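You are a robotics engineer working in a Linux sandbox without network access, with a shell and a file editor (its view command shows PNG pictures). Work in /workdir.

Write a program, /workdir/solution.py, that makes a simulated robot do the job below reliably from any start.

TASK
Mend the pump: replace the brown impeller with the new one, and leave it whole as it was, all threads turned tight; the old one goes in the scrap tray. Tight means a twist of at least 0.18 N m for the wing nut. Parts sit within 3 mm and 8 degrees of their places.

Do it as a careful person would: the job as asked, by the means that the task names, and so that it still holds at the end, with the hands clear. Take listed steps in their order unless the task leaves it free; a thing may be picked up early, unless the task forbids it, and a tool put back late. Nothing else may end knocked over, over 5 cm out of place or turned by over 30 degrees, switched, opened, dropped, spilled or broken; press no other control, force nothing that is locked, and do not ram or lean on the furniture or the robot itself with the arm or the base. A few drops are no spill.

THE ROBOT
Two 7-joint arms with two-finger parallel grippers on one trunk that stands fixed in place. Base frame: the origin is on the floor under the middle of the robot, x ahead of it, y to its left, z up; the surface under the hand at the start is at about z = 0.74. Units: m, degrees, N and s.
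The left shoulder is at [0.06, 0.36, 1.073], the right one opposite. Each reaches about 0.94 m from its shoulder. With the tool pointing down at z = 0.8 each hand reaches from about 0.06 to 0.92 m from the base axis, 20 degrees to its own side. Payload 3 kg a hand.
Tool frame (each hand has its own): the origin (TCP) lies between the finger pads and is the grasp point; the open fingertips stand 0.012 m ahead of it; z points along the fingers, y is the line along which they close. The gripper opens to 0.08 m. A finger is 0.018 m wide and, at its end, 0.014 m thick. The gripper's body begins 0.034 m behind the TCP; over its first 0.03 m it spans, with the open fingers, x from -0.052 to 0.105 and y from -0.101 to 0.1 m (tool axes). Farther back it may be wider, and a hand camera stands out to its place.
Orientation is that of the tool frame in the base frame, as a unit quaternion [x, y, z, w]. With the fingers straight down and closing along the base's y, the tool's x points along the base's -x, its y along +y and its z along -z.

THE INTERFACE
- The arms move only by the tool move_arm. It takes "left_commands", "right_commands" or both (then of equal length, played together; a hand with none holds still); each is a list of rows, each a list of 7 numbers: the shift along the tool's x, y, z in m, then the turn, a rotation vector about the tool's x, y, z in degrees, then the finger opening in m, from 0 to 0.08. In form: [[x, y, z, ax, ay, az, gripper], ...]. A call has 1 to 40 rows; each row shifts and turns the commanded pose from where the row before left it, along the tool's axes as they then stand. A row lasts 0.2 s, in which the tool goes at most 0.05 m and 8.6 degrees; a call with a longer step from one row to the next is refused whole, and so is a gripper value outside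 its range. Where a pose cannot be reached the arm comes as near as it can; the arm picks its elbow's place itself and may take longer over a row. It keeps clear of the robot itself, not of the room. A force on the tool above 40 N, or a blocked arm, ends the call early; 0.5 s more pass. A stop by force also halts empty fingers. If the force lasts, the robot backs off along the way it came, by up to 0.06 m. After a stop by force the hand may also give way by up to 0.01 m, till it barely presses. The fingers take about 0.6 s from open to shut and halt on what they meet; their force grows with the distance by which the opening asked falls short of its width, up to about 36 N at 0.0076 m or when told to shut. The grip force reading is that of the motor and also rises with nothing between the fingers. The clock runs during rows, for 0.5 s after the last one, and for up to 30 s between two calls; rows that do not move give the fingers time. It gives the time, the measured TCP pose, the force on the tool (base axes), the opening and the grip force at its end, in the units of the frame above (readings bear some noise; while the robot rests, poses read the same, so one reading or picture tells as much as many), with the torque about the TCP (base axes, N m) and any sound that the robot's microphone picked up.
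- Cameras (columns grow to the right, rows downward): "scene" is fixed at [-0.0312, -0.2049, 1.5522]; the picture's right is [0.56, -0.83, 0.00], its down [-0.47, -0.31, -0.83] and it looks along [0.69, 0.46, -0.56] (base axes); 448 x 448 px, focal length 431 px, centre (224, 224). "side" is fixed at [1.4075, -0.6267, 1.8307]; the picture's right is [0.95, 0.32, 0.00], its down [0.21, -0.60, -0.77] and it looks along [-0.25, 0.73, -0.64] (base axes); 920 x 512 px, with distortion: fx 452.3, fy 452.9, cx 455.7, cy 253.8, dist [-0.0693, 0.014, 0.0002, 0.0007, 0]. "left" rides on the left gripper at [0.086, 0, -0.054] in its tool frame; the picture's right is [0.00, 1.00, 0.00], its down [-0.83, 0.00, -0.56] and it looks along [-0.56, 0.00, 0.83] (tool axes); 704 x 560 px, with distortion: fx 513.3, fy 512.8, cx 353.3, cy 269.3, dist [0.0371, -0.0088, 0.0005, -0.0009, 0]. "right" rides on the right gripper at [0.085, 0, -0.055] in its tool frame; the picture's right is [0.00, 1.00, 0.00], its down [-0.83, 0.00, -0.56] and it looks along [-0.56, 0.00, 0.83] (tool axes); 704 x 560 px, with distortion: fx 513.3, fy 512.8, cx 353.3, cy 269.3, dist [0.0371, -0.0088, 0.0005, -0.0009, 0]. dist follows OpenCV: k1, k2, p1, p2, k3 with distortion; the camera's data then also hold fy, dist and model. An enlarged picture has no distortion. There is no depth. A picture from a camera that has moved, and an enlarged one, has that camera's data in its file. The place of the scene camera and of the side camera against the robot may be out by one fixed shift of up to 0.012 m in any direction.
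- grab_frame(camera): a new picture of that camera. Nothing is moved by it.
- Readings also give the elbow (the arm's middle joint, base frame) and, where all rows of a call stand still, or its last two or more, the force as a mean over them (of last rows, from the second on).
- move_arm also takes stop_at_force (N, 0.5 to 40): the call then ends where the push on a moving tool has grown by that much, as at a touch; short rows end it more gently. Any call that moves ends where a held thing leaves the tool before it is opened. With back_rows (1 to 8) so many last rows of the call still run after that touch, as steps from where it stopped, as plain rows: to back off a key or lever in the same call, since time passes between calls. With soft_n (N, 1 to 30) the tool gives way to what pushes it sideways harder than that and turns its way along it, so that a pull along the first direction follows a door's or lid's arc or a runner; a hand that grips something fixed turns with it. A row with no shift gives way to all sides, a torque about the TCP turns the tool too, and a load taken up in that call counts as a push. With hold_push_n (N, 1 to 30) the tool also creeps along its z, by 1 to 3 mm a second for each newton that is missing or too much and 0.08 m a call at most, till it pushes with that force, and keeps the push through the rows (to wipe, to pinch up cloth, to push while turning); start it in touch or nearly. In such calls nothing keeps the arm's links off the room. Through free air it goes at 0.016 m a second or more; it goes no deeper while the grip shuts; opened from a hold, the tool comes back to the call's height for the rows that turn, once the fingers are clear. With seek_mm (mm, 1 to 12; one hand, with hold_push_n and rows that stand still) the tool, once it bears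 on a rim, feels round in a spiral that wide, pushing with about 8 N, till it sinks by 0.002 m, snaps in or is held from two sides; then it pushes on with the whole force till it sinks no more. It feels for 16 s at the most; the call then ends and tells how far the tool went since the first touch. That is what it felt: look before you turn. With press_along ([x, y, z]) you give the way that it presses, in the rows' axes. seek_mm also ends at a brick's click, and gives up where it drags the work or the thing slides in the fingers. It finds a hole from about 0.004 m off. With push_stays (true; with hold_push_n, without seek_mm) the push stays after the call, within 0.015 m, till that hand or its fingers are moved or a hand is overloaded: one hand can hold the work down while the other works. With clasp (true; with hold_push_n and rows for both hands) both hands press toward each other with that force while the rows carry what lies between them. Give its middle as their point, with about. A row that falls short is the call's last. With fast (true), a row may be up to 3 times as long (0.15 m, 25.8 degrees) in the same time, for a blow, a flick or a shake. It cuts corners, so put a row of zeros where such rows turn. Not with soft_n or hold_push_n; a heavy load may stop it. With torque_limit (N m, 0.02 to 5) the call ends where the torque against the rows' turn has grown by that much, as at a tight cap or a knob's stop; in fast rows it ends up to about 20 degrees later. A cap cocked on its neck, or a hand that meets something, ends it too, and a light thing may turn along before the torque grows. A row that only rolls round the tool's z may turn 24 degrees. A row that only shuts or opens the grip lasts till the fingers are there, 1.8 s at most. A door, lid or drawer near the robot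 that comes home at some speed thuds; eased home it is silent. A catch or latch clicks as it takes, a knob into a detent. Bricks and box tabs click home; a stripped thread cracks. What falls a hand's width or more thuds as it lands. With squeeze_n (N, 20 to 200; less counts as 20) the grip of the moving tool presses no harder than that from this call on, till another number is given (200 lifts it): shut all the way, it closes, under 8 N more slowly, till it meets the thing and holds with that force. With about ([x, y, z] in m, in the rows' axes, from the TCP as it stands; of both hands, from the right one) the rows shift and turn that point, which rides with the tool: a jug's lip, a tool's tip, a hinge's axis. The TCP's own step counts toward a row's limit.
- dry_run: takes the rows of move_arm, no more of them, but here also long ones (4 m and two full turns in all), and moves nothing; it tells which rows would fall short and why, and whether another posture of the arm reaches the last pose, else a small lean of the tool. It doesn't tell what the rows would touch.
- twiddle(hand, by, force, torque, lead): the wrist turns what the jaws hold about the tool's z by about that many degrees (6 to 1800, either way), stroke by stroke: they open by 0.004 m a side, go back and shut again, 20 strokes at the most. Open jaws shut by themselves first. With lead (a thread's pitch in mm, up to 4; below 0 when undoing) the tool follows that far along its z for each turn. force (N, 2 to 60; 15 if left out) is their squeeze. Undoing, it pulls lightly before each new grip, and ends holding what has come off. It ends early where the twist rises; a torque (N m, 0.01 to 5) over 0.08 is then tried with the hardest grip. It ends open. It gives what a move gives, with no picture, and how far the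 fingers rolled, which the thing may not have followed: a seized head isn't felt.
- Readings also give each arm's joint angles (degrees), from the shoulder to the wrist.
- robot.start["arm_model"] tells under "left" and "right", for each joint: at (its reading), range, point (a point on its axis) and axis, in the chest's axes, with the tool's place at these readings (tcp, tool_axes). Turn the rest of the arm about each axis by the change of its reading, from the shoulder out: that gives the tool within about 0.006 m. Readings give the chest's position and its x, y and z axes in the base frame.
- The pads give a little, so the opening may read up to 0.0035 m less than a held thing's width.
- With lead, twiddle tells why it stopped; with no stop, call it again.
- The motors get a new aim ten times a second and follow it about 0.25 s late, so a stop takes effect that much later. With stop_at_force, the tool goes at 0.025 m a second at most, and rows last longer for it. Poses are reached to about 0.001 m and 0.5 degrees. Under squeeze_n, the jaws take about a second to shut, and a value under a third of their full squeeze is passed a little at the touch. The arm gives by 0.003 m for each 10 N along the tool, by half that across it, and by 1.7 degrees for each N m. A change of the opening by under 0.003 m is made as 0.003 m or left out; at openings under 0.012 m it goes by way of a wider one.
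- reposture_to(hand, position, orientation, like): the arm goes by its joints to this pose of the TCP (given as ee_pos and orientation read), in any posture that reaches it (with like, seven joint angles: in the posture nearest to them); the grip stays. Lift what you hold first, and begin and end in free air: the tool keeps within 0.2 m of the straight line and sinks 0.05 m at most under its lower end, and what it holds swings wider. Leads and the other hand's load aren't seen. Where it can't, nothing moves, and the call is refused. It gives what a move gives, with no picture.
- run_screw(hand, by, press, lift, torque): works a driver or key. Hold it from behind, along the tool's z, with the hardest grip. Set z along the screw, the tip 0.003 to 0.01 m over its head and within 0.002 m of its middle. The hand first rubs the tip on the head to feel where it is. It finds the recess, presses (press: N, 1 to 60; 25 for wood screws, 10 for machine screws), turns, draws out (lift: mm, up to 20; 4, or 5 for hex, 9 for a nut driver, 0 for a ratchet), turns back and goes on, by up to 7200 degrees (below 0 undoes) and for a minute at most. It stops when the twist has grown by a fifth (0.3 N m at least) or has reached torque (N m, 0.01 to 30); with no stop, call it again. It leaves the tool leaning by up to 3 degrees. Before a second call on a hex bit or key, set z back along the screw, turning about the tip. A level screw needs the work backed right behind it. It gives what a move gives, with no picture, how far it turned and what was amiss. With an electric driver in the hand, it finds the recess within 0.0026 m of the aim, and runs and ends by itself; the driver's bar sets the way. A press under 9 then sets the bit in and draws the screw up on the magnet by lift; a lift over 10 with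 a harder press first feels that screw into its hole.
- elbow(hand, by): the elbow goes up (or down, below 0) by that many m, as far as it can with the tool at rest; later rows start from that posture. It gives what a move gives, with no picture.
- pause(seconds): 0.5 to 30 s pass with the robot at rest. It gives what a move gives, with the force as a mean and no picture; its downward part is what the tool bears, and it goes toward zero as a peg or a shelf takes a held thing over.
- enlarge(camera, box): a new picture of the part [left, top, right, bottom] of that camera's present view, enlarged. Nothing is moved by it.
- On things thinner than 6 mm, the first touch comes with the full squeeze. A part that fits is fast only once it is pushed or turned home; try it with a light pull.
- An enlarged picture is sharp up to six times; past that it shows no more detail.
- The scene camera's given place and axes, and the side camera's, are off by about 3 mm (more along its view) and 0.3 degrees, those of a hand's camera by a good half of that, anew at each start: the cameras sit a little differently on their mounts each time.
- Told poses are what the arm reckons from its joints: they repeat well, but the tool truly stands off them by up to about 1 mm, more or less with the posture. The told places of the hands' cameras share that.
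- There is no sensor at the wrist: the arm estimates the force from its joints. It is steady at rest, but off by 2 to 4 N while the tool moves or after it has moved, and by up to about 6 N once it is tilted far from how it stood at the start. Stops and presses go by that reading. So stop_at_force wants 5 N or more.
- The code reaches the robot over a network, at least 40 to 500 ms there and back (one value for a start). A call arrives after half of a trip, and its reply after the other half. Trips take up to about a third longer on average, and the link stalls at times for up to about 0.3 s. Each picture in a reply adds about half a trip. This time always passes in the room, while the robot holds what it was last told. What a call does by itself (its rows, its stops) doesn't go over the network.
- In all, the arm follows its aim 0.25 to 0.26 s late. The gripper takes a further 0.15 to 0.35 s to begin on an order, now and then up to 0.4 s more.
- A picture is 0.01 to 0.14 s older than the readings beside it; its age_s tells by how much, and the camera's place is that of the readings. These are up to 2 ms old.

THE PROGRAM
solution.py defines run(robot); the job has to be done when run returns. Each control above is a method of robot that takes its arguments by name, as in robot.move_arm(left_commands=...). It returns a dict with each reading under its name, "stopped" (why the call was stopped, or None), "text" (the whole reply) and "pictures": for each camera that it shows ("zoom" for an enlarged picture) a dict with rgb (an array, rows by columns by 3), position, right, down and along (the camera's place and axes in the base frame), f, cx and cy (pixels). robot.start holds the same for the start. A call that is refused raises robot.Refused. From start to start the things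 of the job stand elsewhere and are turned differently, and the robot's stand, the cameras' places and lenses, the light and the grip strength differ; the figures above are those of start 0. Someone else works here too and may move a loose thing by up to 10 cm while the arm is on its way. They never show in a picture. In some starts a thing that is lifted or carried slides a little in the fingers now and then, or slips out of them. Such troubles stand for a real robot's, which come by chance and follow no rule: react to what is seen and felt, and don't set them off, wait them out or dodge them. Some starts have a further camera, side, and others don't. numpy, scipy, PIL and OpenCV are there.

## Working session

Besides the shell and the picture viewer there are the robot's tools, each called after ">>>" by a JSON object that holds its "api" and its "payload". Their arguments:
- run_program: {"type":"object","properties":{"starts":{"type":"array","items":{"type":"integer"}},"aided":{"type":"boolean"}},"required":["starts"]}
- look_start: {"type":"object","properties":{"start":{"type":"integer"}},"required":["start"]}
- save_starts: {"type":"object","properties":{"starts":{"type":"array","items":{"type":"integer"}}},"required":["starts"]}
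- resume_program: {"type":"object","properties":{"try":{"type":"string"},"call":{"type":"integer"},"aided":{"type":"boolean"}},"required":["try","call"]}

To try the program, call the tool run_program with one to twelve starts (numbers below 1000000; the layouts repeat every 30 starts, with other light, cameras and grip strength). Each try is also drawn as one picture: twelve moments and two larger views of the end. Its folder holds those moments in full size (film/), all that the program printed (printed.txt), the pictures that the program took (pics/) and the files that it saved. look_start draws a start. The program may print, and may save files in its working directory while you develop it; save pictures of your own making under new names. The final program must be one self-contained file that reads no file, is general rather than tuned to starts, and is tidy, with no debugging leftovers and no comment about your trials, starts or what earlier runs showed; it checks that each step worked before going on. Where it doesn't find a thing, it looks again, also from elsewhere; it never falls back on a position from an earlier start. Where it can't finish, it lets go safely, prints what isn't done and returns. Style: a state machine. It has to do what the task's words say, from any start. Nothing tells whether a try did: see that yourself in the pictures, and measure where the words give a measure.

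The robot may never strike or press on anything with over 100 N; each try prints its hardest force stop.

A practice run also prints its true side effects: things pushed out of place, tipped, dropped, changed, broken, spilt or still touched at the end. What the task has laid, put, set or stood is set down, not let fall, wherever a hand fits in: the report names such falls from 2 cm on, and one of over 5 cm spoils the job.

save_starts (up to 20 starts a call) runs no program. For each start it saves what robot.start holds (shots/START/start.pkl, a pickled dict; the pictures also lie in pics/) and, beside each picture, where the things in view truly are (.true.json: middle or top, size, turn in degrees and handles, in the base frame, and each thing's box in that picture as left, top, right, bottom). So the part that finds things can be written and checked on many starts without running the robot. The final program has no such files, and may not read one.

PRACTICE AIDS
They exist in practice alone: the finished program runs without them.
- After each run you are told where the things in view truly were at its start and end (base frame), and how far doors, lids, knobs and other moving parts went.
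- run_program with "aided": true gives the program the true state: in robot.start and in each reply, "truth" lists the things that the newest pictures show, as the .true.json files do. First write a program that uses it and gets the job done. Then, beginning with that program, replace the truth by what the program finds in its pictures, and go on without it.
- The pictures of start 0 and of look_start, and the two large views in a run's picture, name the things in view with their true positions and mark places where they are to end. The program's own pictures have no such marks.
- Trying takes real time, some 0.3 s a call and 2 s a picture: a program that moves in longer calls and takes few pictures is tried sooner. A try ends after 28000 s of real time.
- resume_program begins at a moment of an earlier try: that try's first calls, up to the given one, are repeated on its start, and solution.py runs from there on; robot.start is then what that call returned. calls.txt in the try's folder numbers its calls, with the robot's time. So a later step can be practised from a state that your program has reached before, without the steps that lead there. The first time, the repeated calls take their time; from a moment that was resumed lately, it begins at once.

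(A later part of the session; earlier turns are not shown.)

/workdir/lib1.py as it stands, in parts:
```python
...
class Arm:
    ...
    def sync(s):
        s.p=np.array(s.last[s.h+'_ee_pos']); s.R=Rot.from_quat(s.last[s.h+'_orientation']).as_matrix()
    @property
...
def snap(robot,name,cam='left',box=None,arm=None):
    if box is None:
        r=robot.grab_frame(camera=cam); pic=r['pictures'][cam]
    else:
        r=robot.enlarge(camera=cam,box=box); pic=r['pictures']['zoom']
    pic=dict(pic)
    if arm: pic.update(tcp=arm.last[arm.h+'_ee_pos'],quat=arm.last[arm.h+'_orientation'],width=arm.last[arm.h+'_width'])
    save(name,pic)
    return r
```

View /workdir/tmp/m2.png

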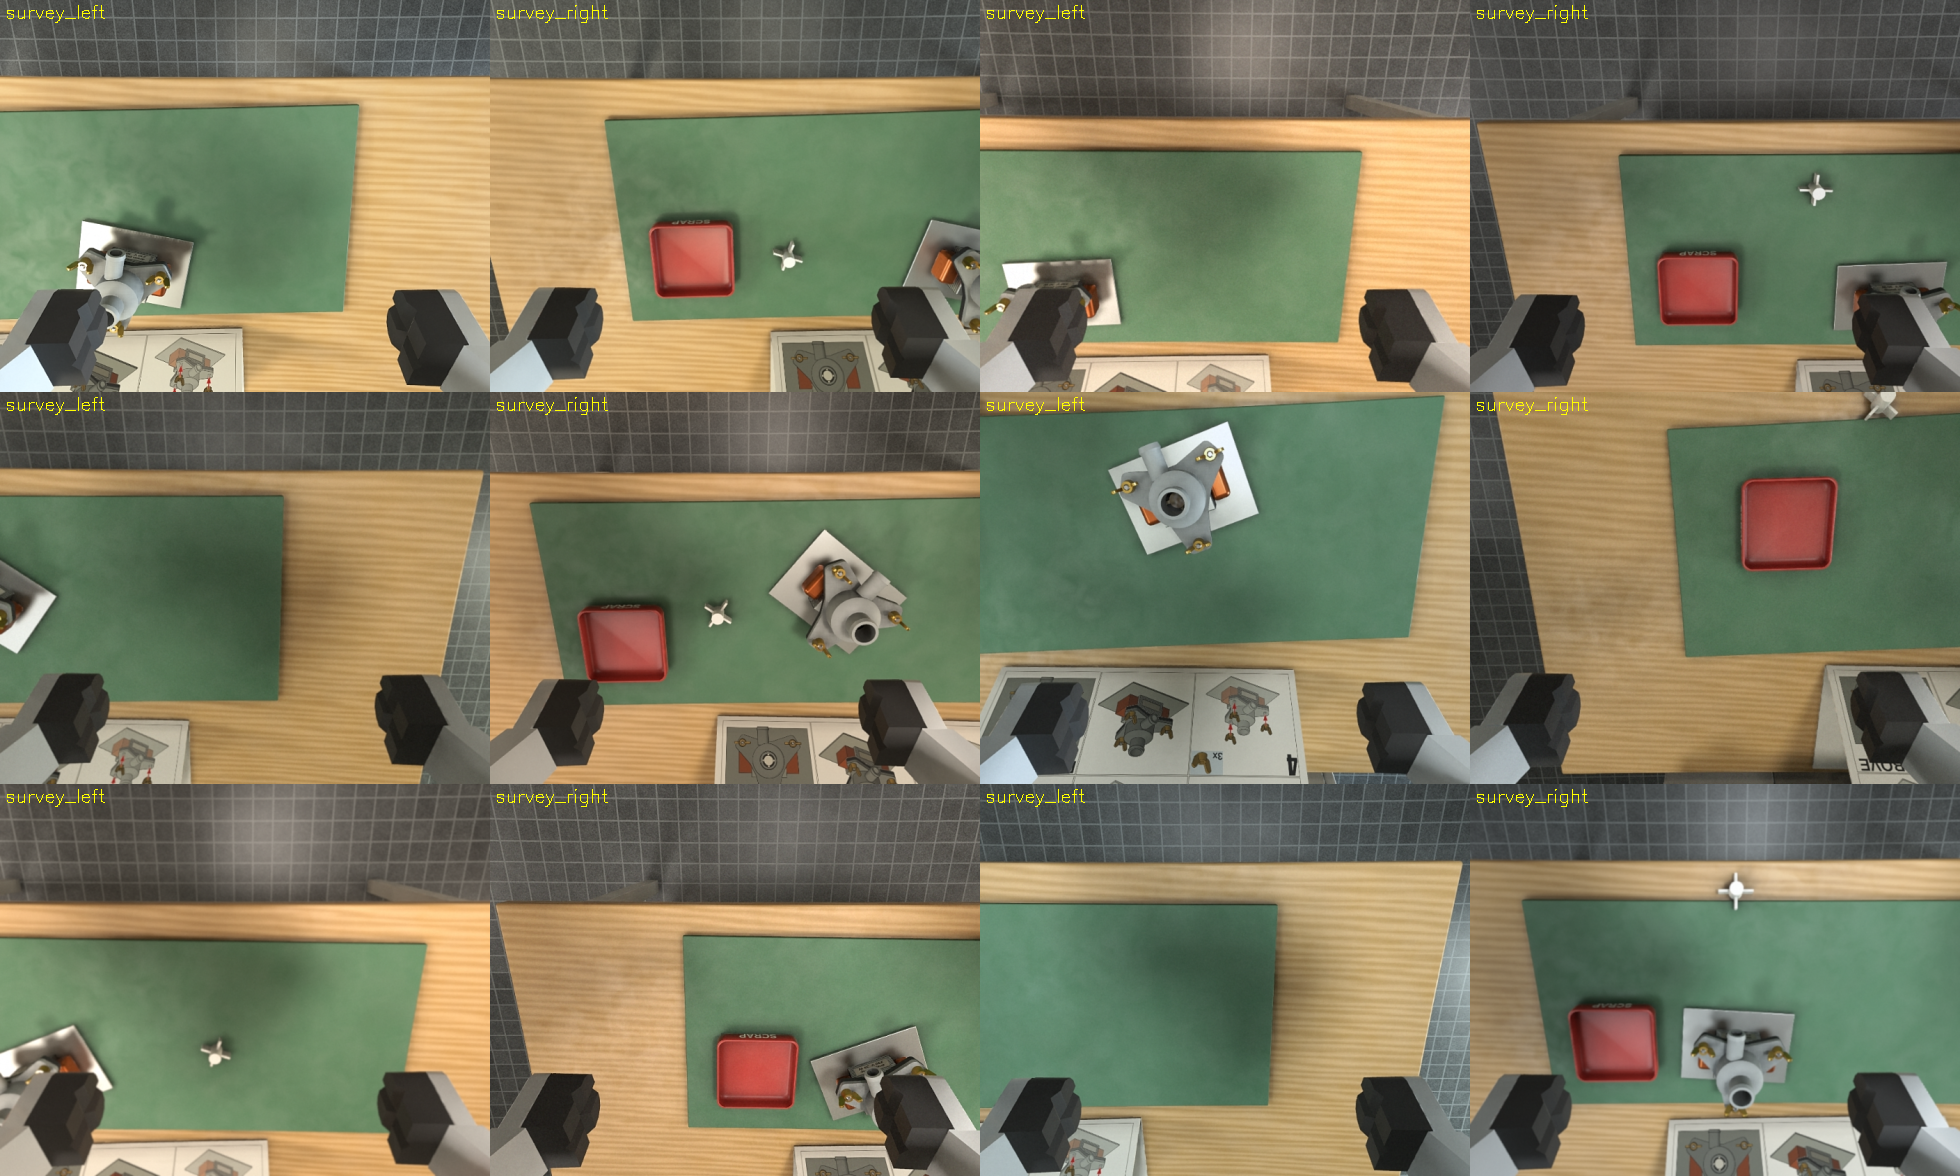

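View /workdir/tmp/m.png

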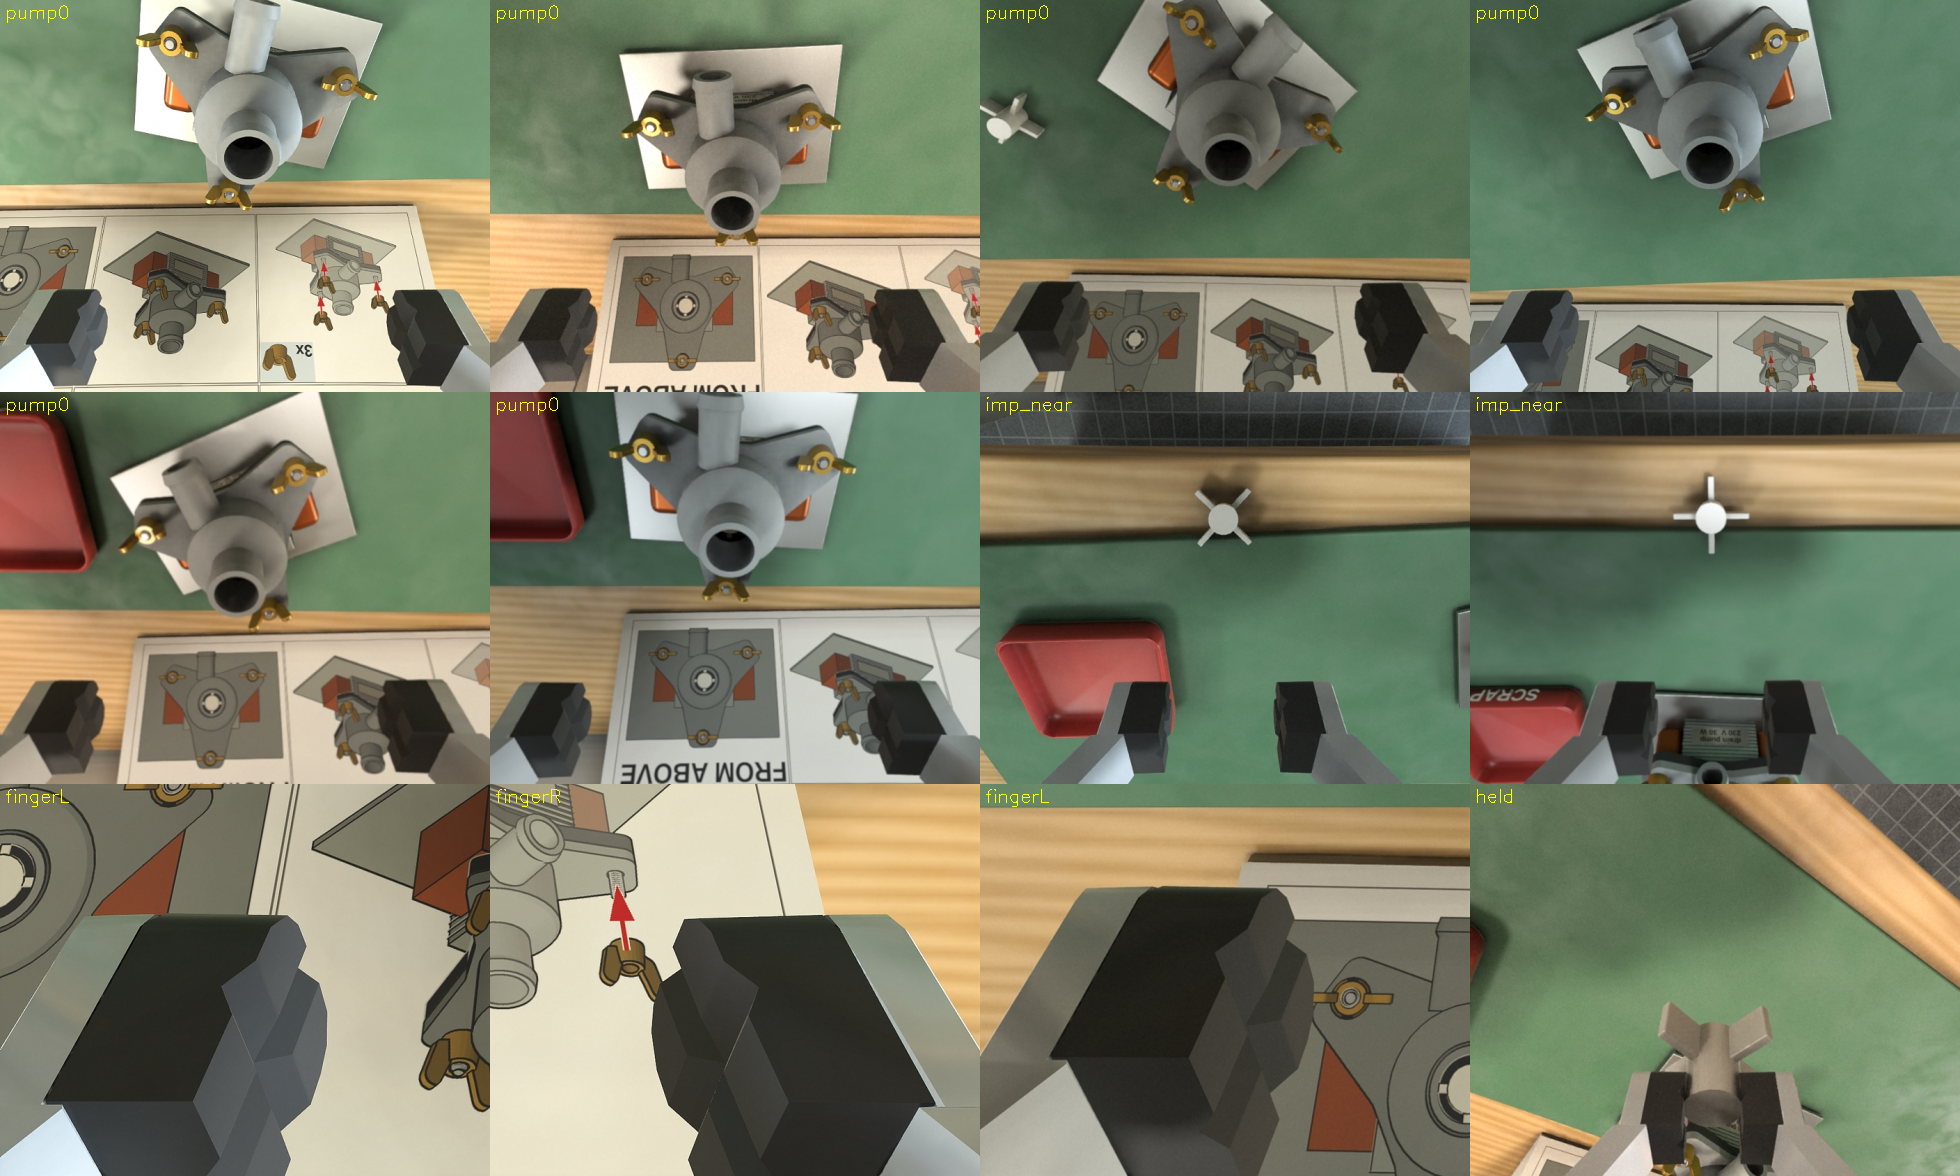

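```bash
cd /workdir; python3 - <<'EOF'
import pickle,numpy as np
from scipy.spatial.transform import Rotation as Rot
for i in range(20):
    s=pickle.load(open(f'shots/{i}/start.pkl','rb'))
    o=[]
    for h in ('left','right'):
        p=s['pictures'][h]; R=Rot.from_quat(s[h+'_orientation']).as_matrix()
        o.append('%s %s f%.0f %s m%s a%s'%(p['rgb'].shape[:2],p.get('model'),p['f'],np.round(p.get('dist',[0])[:2],3),np.round(1000*R.T@(p['position']-s[h+'_ee_pos']),1),np.round(R.T@p['along'],3)))
    print(i,o[0],'|',o[1][o[1].index(' m'):])
EOF
cat > ortho.py <<'EOF'
import numpy as np,cv2,json
def load(n):
    d=json.load(open(n+'.json')); d['rgb']=cv2.imread(n+'.png')[:,:,::-1].copy()
    for k in ('position','right','down','along'): d[k]=np.array(d[k])
    return d
def proj(d,P):
    q=(P-d['position'])@np.array([d['right'],d['down'],d['along']]).T
    x,y=q[...,0]/q[...,2],q[...,1]/q[...,2]
    k1,k2,p1,p2,k3=d.get('dist',[0]*5); r=x*x+y*y; g=1+k1*r+k2*r*r
    return np.stack([d['f']*(x*g+2*p1*x*y+p2*(r+2*x*x))+d['cx'],d.get('fy',d['f'])*(y*g+p1*(r+2*y*y)+2*p2*x*y)+d['cy']],-1)
def plane(d,o,u,v,half,s):
    a=np.arange(-half,half,1/s)/1000
    P=np.array(o)+a[None,:,None]*np.array(u)+a[::-1,None,None]*np.array(v)
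    uv=proj(d,P).astype(np.float32)
    im=cv2.remap(d['rgb'],uv[...,0],uv[...,1],cv2.INTER_CUBIC)[:,:,::-1].copy()
    im=np.clip(255*(im/255.)**0.7,0,255).astype(np.uint8)
    st=10 if half>30 else 5
    ov=im.copy()
    for k in range(-(half//st)*st,half,st):
        x=int((k+half)*s); cv2.line(ov,(x,0),(x,9999),(255,255,0),1); cv2.line(ov,(0,len(a)-1-x),(9999,len(a)-1-x),(255,255,0),1)
        cv2.putText(im,str(k),(x+2,12),0,0.4,(255,0,0),1); cv2.putText(im,str(k),(2,len(a)-3-x),0,0.4,(255,0,0),1)
    return cv2.addWeighted(im,0.75,ov,0.25,0)
if __name__=='__main__':
    y=np.radians(-121); X=[np.cos(y),np.sin(y),0]; Y=[-np.sin(y),np.cos(y),0]; Z=[0,0,1]
    c=[0.5622,0.1617]
    a=plane(load('runs/008_start0/shaft1'),[*c,0.802],X,Y,80,6)
    b=plane(load('runs/002_start0/p2'),[*c,0.835],Y,Z,80,6)
    cv2.imwrite('tmp/m.png',np.hstack([a,b]))
EOF
python3 ortho.py
```

```text
0 (560, 704) radial f513 [ 0.037 -0.009] m[ 85.8   0.1 -54.2] a[-0.563 -0.001  0.827] |  m[ 84.7  -0.8 -55.3] a[-0.562 -0.002  0.827]
1 (560, 704) radial f513 [ 0.037 -0.009] m[ 85.   -0.2 -55. ] a[-0.563  0.     0.827] |  m[ 85.7   0.  -55.5] a[-0.562 -0.001  0.827]
2 (560, 704) radial f513 [ 0.037 -0.009] m[ 85.5   0.1 -55.5] a[-0.563  0.001  0.826] |  m[ 85.1   1.2 -55.1] a[-0.563  0.     0.826]
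3 (560, 704) radial f513 [ 0.037 -0.009] m[ 85.5  -0.1 -55.5] a[-0.562 -0.001  0.827] |  m[ 86.    0.3 -55.4] a[-0.562 -0.002  0.827]
4 (560, 704) radial f513 [ 0.037 -0.009] m[ 85.5   0.1 -55. ] a[-0.563  0.001  0.827] |  m[ 85.6   1.1 -55.1] a[-0.562  0.002  0.827]
5 (560, 704) radial f513 [ 0.037 -0.009] m[ 84.7   0.3 -55.5] a[-0.563 -0.     0.826] |  m[ 84.6  -0.8 -55.2] a[-0.563 -0.     0.827]
6 (560, 704) radial f513 [ 0.037 -0.009] m[ 84.9   0.5 -55.2] a[-0.562  0.001  0.827] |  m[ 84.    0.2 -55.1] a[-0.563  0.     0.827]
7 (560, 704) radial f513 [ 0.037 -0.009] m[ 85.5  -0.5 -55.3] a[-0.561 -0.001  0.828] |  m[ 85.9   0.2 -55.3] a[-0.561 -0.002  0.828]
8 (560, 704) radial f513 [ 0.037 -0.009] m[ 85.3   0.1 -55.2] a[-0.562 -0.001  0.827] |  m[ 85.2   0.4 -55.4] a[-0.562  0.001  0.827]
9 (560, 704) radial f513 [ 0.037 -0.009] m[ 85.2   0.7 -55.2] a[-0.563  0.001  0.827] |  m[ 84.1   0.2 -55.2] a[-0.561  0.001  0.827]
10 (560, 704) radial f513 [ 0.037 -0.009] m[ 85.4   0.1 -55.1] a[-0.562 -0.     0.827] |  m[ 85.7   0.2 -55.3] a[-0.562 -0.     0.827]
11 (560, 704) radial f513 [ 0.037 -0.009] m[ 85.7  -0.3 -55.3] a[-0.563 -0.     0.826] |  m[ 85.9   0.7 -55.1] a[-0.562 -0.001  0.827]
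12 (560, 704) radial f513 [ 0.037 -0.009] m[ 85.5   0.7 -55.5] a[-0.563 -0.     0.826] |  m[ 84.9   1.2 -55.2] a[-0.562  0.     0.827]
13 (560, 704) radial f513 [ 0.037 -0.009] m[ 84.8   0.5 -55.3] a[-0.561  0.001  0.828] |  m[ 84.3  -0.6 -55. ] a[-0.562  0.001  0.827]
14 (560, 704) radial f513 [ 0.037 -0.009] m[ 85.4  -0.6 -55.2] a[-0.562 -0.     0.827] |  m[ 86.1   0.3 -55.1] a[-0.562 -0.     0.827]
15 (560, 704) radial f513 [ 0.037 -0.009] m[ 85.3   0.1 -55.3] a[-0.562  0.002  0.827] |  m[ 85.4   0.7 -55.1] a[-0.562  0.001  0.827]
16 (560, 704) radial f513 [ 0.037 -0.009] m[ 85.1  -0.7 -55.4] a[-0.563 -0.002  0.826] |  m[ 86.5  -0.3 -55.2] a[-0.563 -0.001  0.827]
17 (560, 704) radial f513 [ 0.037 -0.009] m[ 85.5  -0.2 -55.4] a[-0.562  0.002  0.827] |  m[ 85.4   0.7 -55.3] a[-0.563  0.001  0.827]
18 (560, 704) radial f513 [ 0.037 -0.009] m[ 85.5   0.  -55.3] a[-0.562  0.     0.827] |  m[ 85.2   1.  -55.1] a[-0.562 -0.     0.827]
19 (560, 704) radial f513 [ 0.037 -0.009] m[ 85.5  -0.1 -55.2] a[-0.561  0.     0.828] |  m[ 85.5   0.6 -55.2] a[-0.561 -0.     0.828]
```

View /workdir/tmp/m.png

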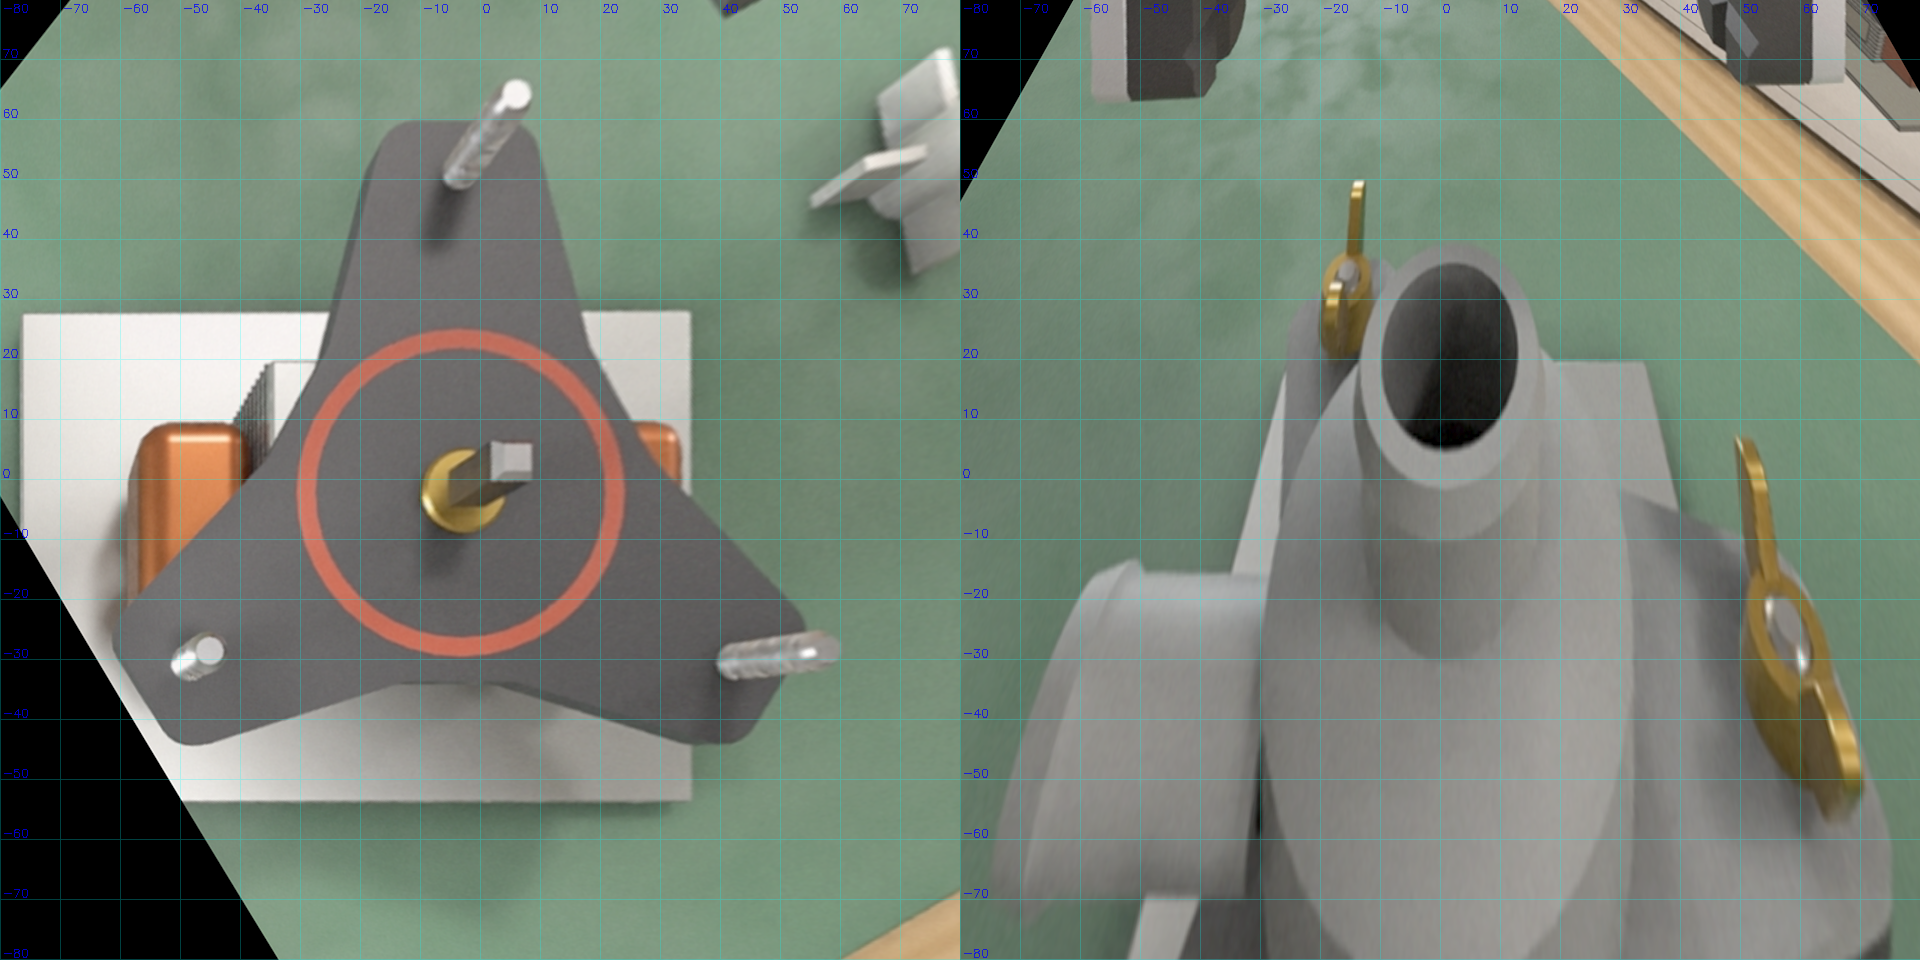

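```bash
cd /workdir; ls; cat lib1.py; cat ortho.py; cat mont.py; ls runs
```

```text
lib0.py
lib1.py
mont.py
ortho.py
pics
runs
shots
solution.py
start0
tmp
import numpy as np, cv2, json, time
from scipy.spatial.transform import Rotation as Rot

def down(yaw, pitch=0):
    return (Rot.from_euler('z', yaw, degrees=True) * Rot.from_quat([0,1,0,0]) * Rot.from_euler('y',pitch,degrees=True)).as_matrix()
def yaw_of(R): return np.degrees(np.arctan2(R[1,1],R[0,1]))-90
class Arm:
    def __init__(s, robot, hand, g=None):
        s.r=robot; s.h=hand; s.last=robot.start
        if hand+'_width' not in s.last: s.last=robot.pause(seconds=0.5)
        s.g=s.last[hand+'_width'] if g is None else g
        s.sync(); s.yaw=(yaw_of(s.R)+180)%360-180
    def sync(s):
        s.p=np.array(s.last[s.h+'_ee_pos']); s.R=Rot.from_quat(s.last[s.h+'_orientation']).as_matrix()
    @property
    def mp(s): return np.array(s.last[s.h+'_ee_pos'])
    @property
    def F(s): return np.array(s.last[s.h+'_contact_force'])
    def rows(s,p=None,yaw=None,g=None,step=0.045,ang=23,pitch=0,n=1):
        p=s.p if p is None else np.array(p,float)
        yaw=s.yaw if yaw is None else yaw
        if g is not None: s.g=g
        Rt=down(yaw,pitch)
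        tilt=np.degrees(np.arccos(np.clip(Rt[:,2]@s.R[:,2],-1,1)))
        if np.linalg.norm((p-s.p)[:2])>1e-6 or tilt>0.01 or abs(p[2]-s.p[2])>0.002: ang=min(ang,8)
        n=max(n,int(np.ceil(max(np.linalg.norm(p-s.p)/step,abs(yaw-s.yaw)/ang+tilt/8))))
        out=[]; p0,R0,y0=s.p.copy(),s.R.copy(),s.yaw
        rest=Rot.from_matrix((Rot.from_euler('z',yaw-y0,degrees=True).as_matrix()@R0).T@Rt).as_rotvec()
        for i in range(1,n+1):
            pi=p0+(p-p0)*i/n; Ri=Rot.from_euler('z',(yaw-y0)*i/n,degrees=True).as_matrix()@R0@Rot.from_rotvec(rest*i/n).as_matrix()
            out.append([*map(float,np.round(s.R.T@(pi-s.p),7)),*map(float,np.round(Rot.from_matrix(s.R.T@Ri).as_rotvec(degrees=True),5)),float(s.g)])
            s.p,s.R=pi,Ri
        s.yaw=yaw
        return out
    def send(s,rows,**kw):
        for i in range(0,len(rows),40):
            s.last=s.r.move_arm(**{s.h+'_commands':rows[i:i+40]},**kw)
            if s.last['stopped'] or 'hold_push_n' in kw:
                s.sync(); s.yaw+=(yaw_of(s.R)-s.yaw+180)%360-180; break
        return s.last
    def go(s,p=None,yaw=None,g=None,step=0.045,pitch=0,n=1,ang=23,**kw):
        return s.send(s.rows(p,yaw,g,step,ang,pitch,n),**kw)
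    def up(s,dz,**kw): return s.go(s.p+[0,0,dz],**kw)
def save(name,pic):
    cv2.imwrite(name+'.png',pic['rgb'][:,:,::-1])
    json.dump({k:(v.tolist() if hasattr(v,'tolist') else v) for k,v in pic.items() if k!='rgb'},open(name+'.json','w'))
def brief(r,h='left',tag=''):
    R=Rot.from_quat(r[h+'_orientation']).as_matrix()
    print(tag,'t',r['time'],'p',r[h+'_ee_pos'],'yaw %.1f'%yaw_of(R),'F',r[h+'_contact_force'],'T',r[h+'_wrist_torque'],'w',r[h+'_width'],'g',r[h+'_grasp_force'],'j7',r[h+'_joint angles'][6])
    known=('time','left_','right_','chest','left joints','right joints')
    for l in r['text'].split('\n'):
        if not l.startswith(known): print('    >>',l)
def tr(r,*names):
    print('      ',' | '.join('%s %s y%s t%s'%(t['name'],t['centre'],t['yaw'],t['tilt']) for t in r.get('truth',[]) if 'centre' in t and any(n in t['name'] for n in names)))
def snap(robot,name,cam='left',box=None,arm=None):
    if box is None:
        r=robot.grab_frame(camera=cam); pic=r['pictures'][cam]
    else:
        r=robot.enlarge(camera=cam,box=box); pic=r['pictures']['zoom']
    pic=dict(pic)
    if arm: pic.update(tcp=arm.last[arm.h+'_ee_pos'],quat=arm.last[arm.h+'_orientation'],width=arm.last[arm.h+'_width'])
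    save(name,pic)
    return r
import numpy as np,cv2,json
def load(n):
    d=json.load(open(n+'.json')); d['rgb']=cv2.imread(n+'.png')[:,:,::-1].copy()
    for k in ('position','right','down','along'): d[k]=np.array(d[k])
    return d
def proj(d,P):
    q=(P-d['position'])@np.array([d['right'],d['down'],d['along']]).T
    x,y=q[...,0]/q[...,2],q[...,1]/q[...,2]
    k1,k2,p1,p2,k3=d.get('dist',[0]*5); r=x*x+y*y; g=1+k1*r+k2*r*r
    return np.stack([d['f']*(x*g+2*p1*x*y+p2*(r+2*x*x))+d['cx'],d.get('fy',d['f'])*(y*g+p1*(r+2*y*y)+2*p2*x*y)+d['cy']],-1)
def plane(d,o,u,v,half,s):
    a=np.arange(-half,half,1/s)/1000
    P=np.array(o)+a[None,:,None]*np.array(u)+a[::-1,None,None]*np.array(v)
    uv=proj(d,P).astype(np.float32)
    im=cv2.remap(d['rgb'],uv[...,0],uv[...,1],cv2.INTER_CUBIC)[:,:,::-1].copy()
    im=np.clip(255*(im/255.)**0.7,0,255).astype(np.uint8)
    st=10 if half>30 else 5
    ov=im.copy()
    for k in range(-(half//st)*st,half,st):
        x=int((k+half)*s); cv2.line(ov,(x,0),(x,9999),(255,255,0),1); cv2.line(ov,(0,len(a)-1-x),(9999,len(a)-1-x),(255,255,0),1)
        cv2.putText(im,str(k),(x+2,12),0,0.4,(255,0,0),1); cv2.putText(im,str(k),(2,len(a)-3-x),0,0.4,(255,0,0),1)
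    return cv2.addWeighted(im,0.75,ov,0.25,0)
if __name__=='__main__':
    y=np.radians(-121); X=[np.cos(y),np.sin(y),0]; Y=[-np.sin(y),np.cos(y),0]; Z=[0,0,1]
    c=[0.5622,0.1617]
    a=plane(load('runs/008_start0/shaft1'),[*c,0.802],X,Y,80,6)
    b=plane(load('runs/002_start0/p2'),[*c,0.835],Y,Z,80,6)
    cv2.imwrite('tmp/m.png',np.hstack([a,b]))
import sys,cv2,numpy as np,os
def mont(files,out,cols=2,w=700):
    ims=[]
    for f in files:
        im=cv2.imread(f) if isinstance(f,str) else f
        im=cv2.resize(im,(w,int(w*0.8)),interpolation=cv2.INTER_AREA) if abs(im.shape[0]/im.shape[1]-0.8)<0.03 else cv2.copyMakeBorder(s:=cv2.resize(im,None,fx=(k:=min(w/im.shape[1],int(w*0.8)/im.shape[0])),fy=k,interpolation=cv2.INTER_AREA)[:int(w*0.8),:w],0,int(w*0.8)-s.shape[0],0,w-s.shape[1],cv2.BORDER_CONSTANT)
        if isinstance(f,str): cv2.putText(im,os.path.basename(f)[:-4],(5,18),0,0.6,(0,255,255),1)
        ims.append(im)
    while len(ims)%cols: ims.append(np.zeros_like(ims[0]))
    cv2.imwrite(out,np.vstack([np.hstack(ims[i:i+cols]) for i in range(0,len(ims),cols)]))
if __name__=='__main__':
    mont(sys.argv[3:],'/workdir/tmp/m.png',int(sys.argv[1]),int(sys.argv[2]))
002_start0
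003_start0
004_start0
005_start0
006_start0
007_start0
008_start0
009_start0
010_start1
010_start13
010_start15
010_start2
010_start3
010_start4
```

```bash
cd /workdir; python3 mont.py 3 600 runs/010_start1/survey_left.png runs/010_start1/pump0.png runs/010_start1/pump1.png runs/010_start13/pump0.png runs/010_start13/imp_far.png runs/010_start13/imp_near.png; ls runs/010_start1 runs/007_start0 runs/008_start0 runs/009_start0 runs/003_start0 runs/005_start0| grep -v json
```

```text
runs/003_start0:
a.png
b.png
c.png
calls.txt
d.png
e0.png
e1.png
e2.png
e3.png
film
film.png
pics
printed.txt
solution.py

runs/005_start0:
calls.txt
end.png
film
film.png
free7.png
pics
printed.txt
solution.py

runs/007_start0:
bare0.png
bare1.png
bare2.png
calls.txt
film
film.png
heldnut.png
hgrip.png
hheld.png
hlift.png
open0.png
open1.png
open2.png
openz0.png
openz1.png
openz2.png
pics
printed.txt
solution.py

runs/008_start0:
calls.txt
film
film.png
igrip.png
ilift.png
ngrip.png
nover.png
npush.png
pics
printed.txt
shaft0.png
shaft1.png
shaft2.png
shaftz0.png
shaftz1.png
shaftz2.png
solution.py
tray.png

runs/009_start0:
calls.txt
film
film.png
hfree.png
hover2.png
hover3.png
newon.png
newonz.png
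nutfree.png
nutfreez.png
pics
printed.txt
solution.py

runs/010_start1:
calls.txt
film
film.png
fingerL.png
fingerR.png
held.png
imp_far.png
imp_near.png
pics
printed.txt
pump0.png
pump1.png
pump2.png
solution.py
survey_left.png
survey_right.png
```

View /workdir/tmp/m.png

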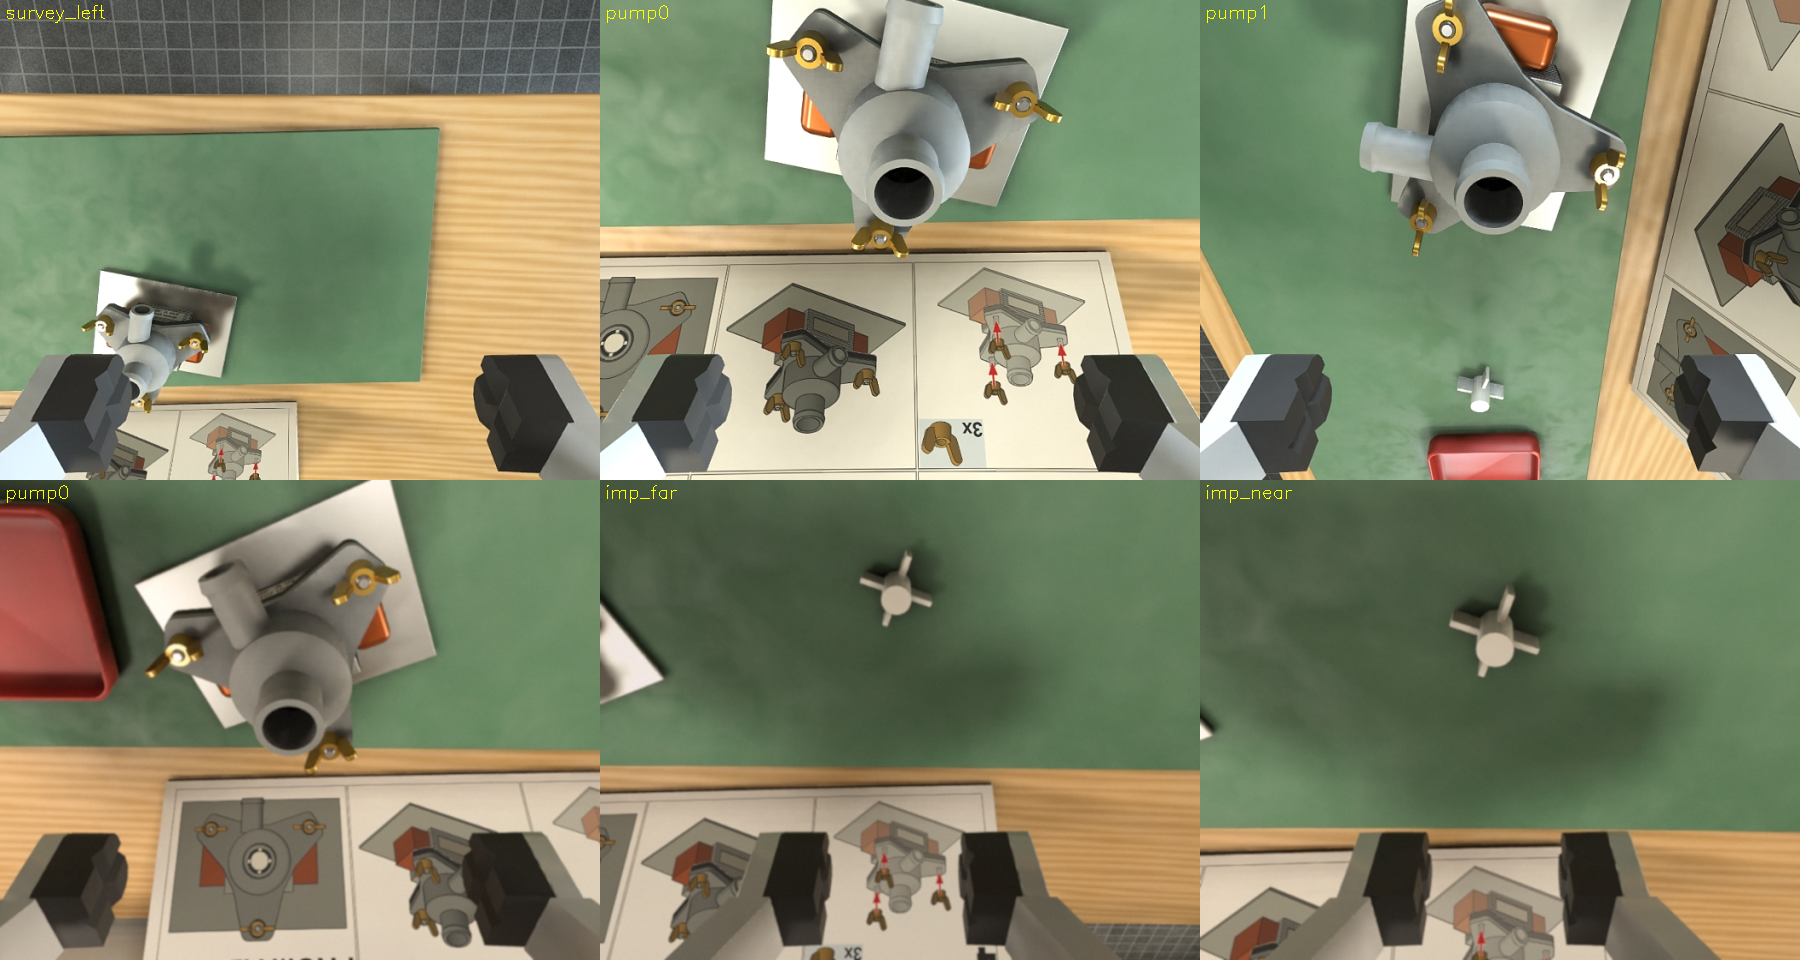

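```bash
cd /workdir; python3 mont.py 3 620 runs/007_start0/bare1.png runs/007_start0/hheld.png runs/007_start0/open1.png runs/007_start0/heldnut.png runs/008_start0/igrip.png runs/008_start0/shaft1.png runs/008_start0/nover.png runs/009_start0/hover2.png runs/010_start2/held.png; cat runs/010_start1/pump0.json; echo; python3 -c "
import json
for t in json.load(open('runs/010_start1/pump0.true.json')): print(t)" 2>&1 | head -20; ls runs/010_start1/pics | head -30
```

```text
{"position": [0.6689, 0.2019, 1.0045], "right": [-0.0014, 1.0, -0.0019], "down": [0.8271, 0.0021, 0.5621], "along": [0.5621, -0.0008, -0.8271], "f": 513.3, "cx": 353.3, "cy": 269.3, "fy": 512.8, "dist": [0.0371, -0.0088, 0.0005, -0.0009, 0.0], "model": "radial", "age_s": 0.045, "tcp": [0.7543, 0.2028, 0.9497], "quat": [-0.002, 1.0, -0.001, 0.0], "width": 0.0801}
{'name': 'drain pump motor', 'centre': [0.754, 0.202, 0.784], 'size': [0.15, 0.118, 0.069], 'yaw': -103.0, 'tilt': 0, 'foot_top_z': [0.75, 0.819]}
{'name': 'impeller', 'centre': [0.734, -0.048, 0.762], 'size': [0.042, 0.042, 0.025], 'yaw': 162.0, 'tilt': 0, 'foot_top_z': [0.75, 0.775]}
{'name': 'pump housing', 'centre': [0.754, 0.203, 0.832], 'size': [0.112, 0.121, 0.061], 'yaw': -103.0, 'tilt': 0, 'foot_top_z': [0.802, 0.863]}
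{'name': 'wing nut', 'centre': [0.803, 0.192, 0.817], 'size': [0.029, 0.014, 0.021], 'yaw': -103.0, 'tilt': 0, 'foot_top_z': [0.807, 0.828]}
{'name': 'wing nut', 'centre': [0.732, 0.254, 0.817], 'size': [0.029, 0.014, 0.021], 'yaw': -103.0, 'tilt': 0, 'foot_top_z': [0.807, 0.828]}
{'name': 'wing nut', 'centre': [0.712, 0.165, 0.817], 'size': [0.029, 0.014, 0.021], 'yaw': -103.0, 'tilt': 0, 'foot_top_z': [0.807, 0.828]}
{'name': 'brown impeller', 'centre': [0.75, 0.203, 0.816], 'size': [0.042, 0.042, 0.025], 'yaw': -103.0, 'tilt': 0, 'foot_top_z': [0.804, 0.829]}
{'name': 'scrap tray', 'top': [0.736, -0.178, 0.754], 'size': [0.1, 0.1], 'yaw': -89.0}
{'name': 'green parts board', 'centre': [0.689, 0.111, 0.745], 'size': [0.78, 0.3, 0.01], 'yaw': -89.0, 'tilt': 0, 'foot_top_z': [0.74, 0.75]}
{'name': 'drain pump leaflet', 'centre': [0.964, 0.146, 0.873], 'size': [0.42, 0.193, 0.265], 'yaw': -89.0, 'tilt': 0, 'foot_top_z': [0.74, 1.005]}
{'name': 'scrap tray', 'centre': [0.736, -0.178, 0.761], 'size': [0.11, 0.11, 0.022], 'yaw': -89.0, 'tilt': 0, 'foot_top_z': [0.75, 0.772]}
000_left.json
000_left.png
000_right.json
000_right.png
000_scene.json
000_scene.png
000_side.json
000_side.png
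002_left.json
002_left.png
003_right.json
003_right.png
007_left.json
007_left.png
008_zoom.json
008_zoom.png
009_zoom.json
009_zoom.png
011_left.json
011_left.png
014_left.json
014_left.png
019_right.json
019_right.png
022_right.json
022_right.png
032_right.json
032_right.png
```

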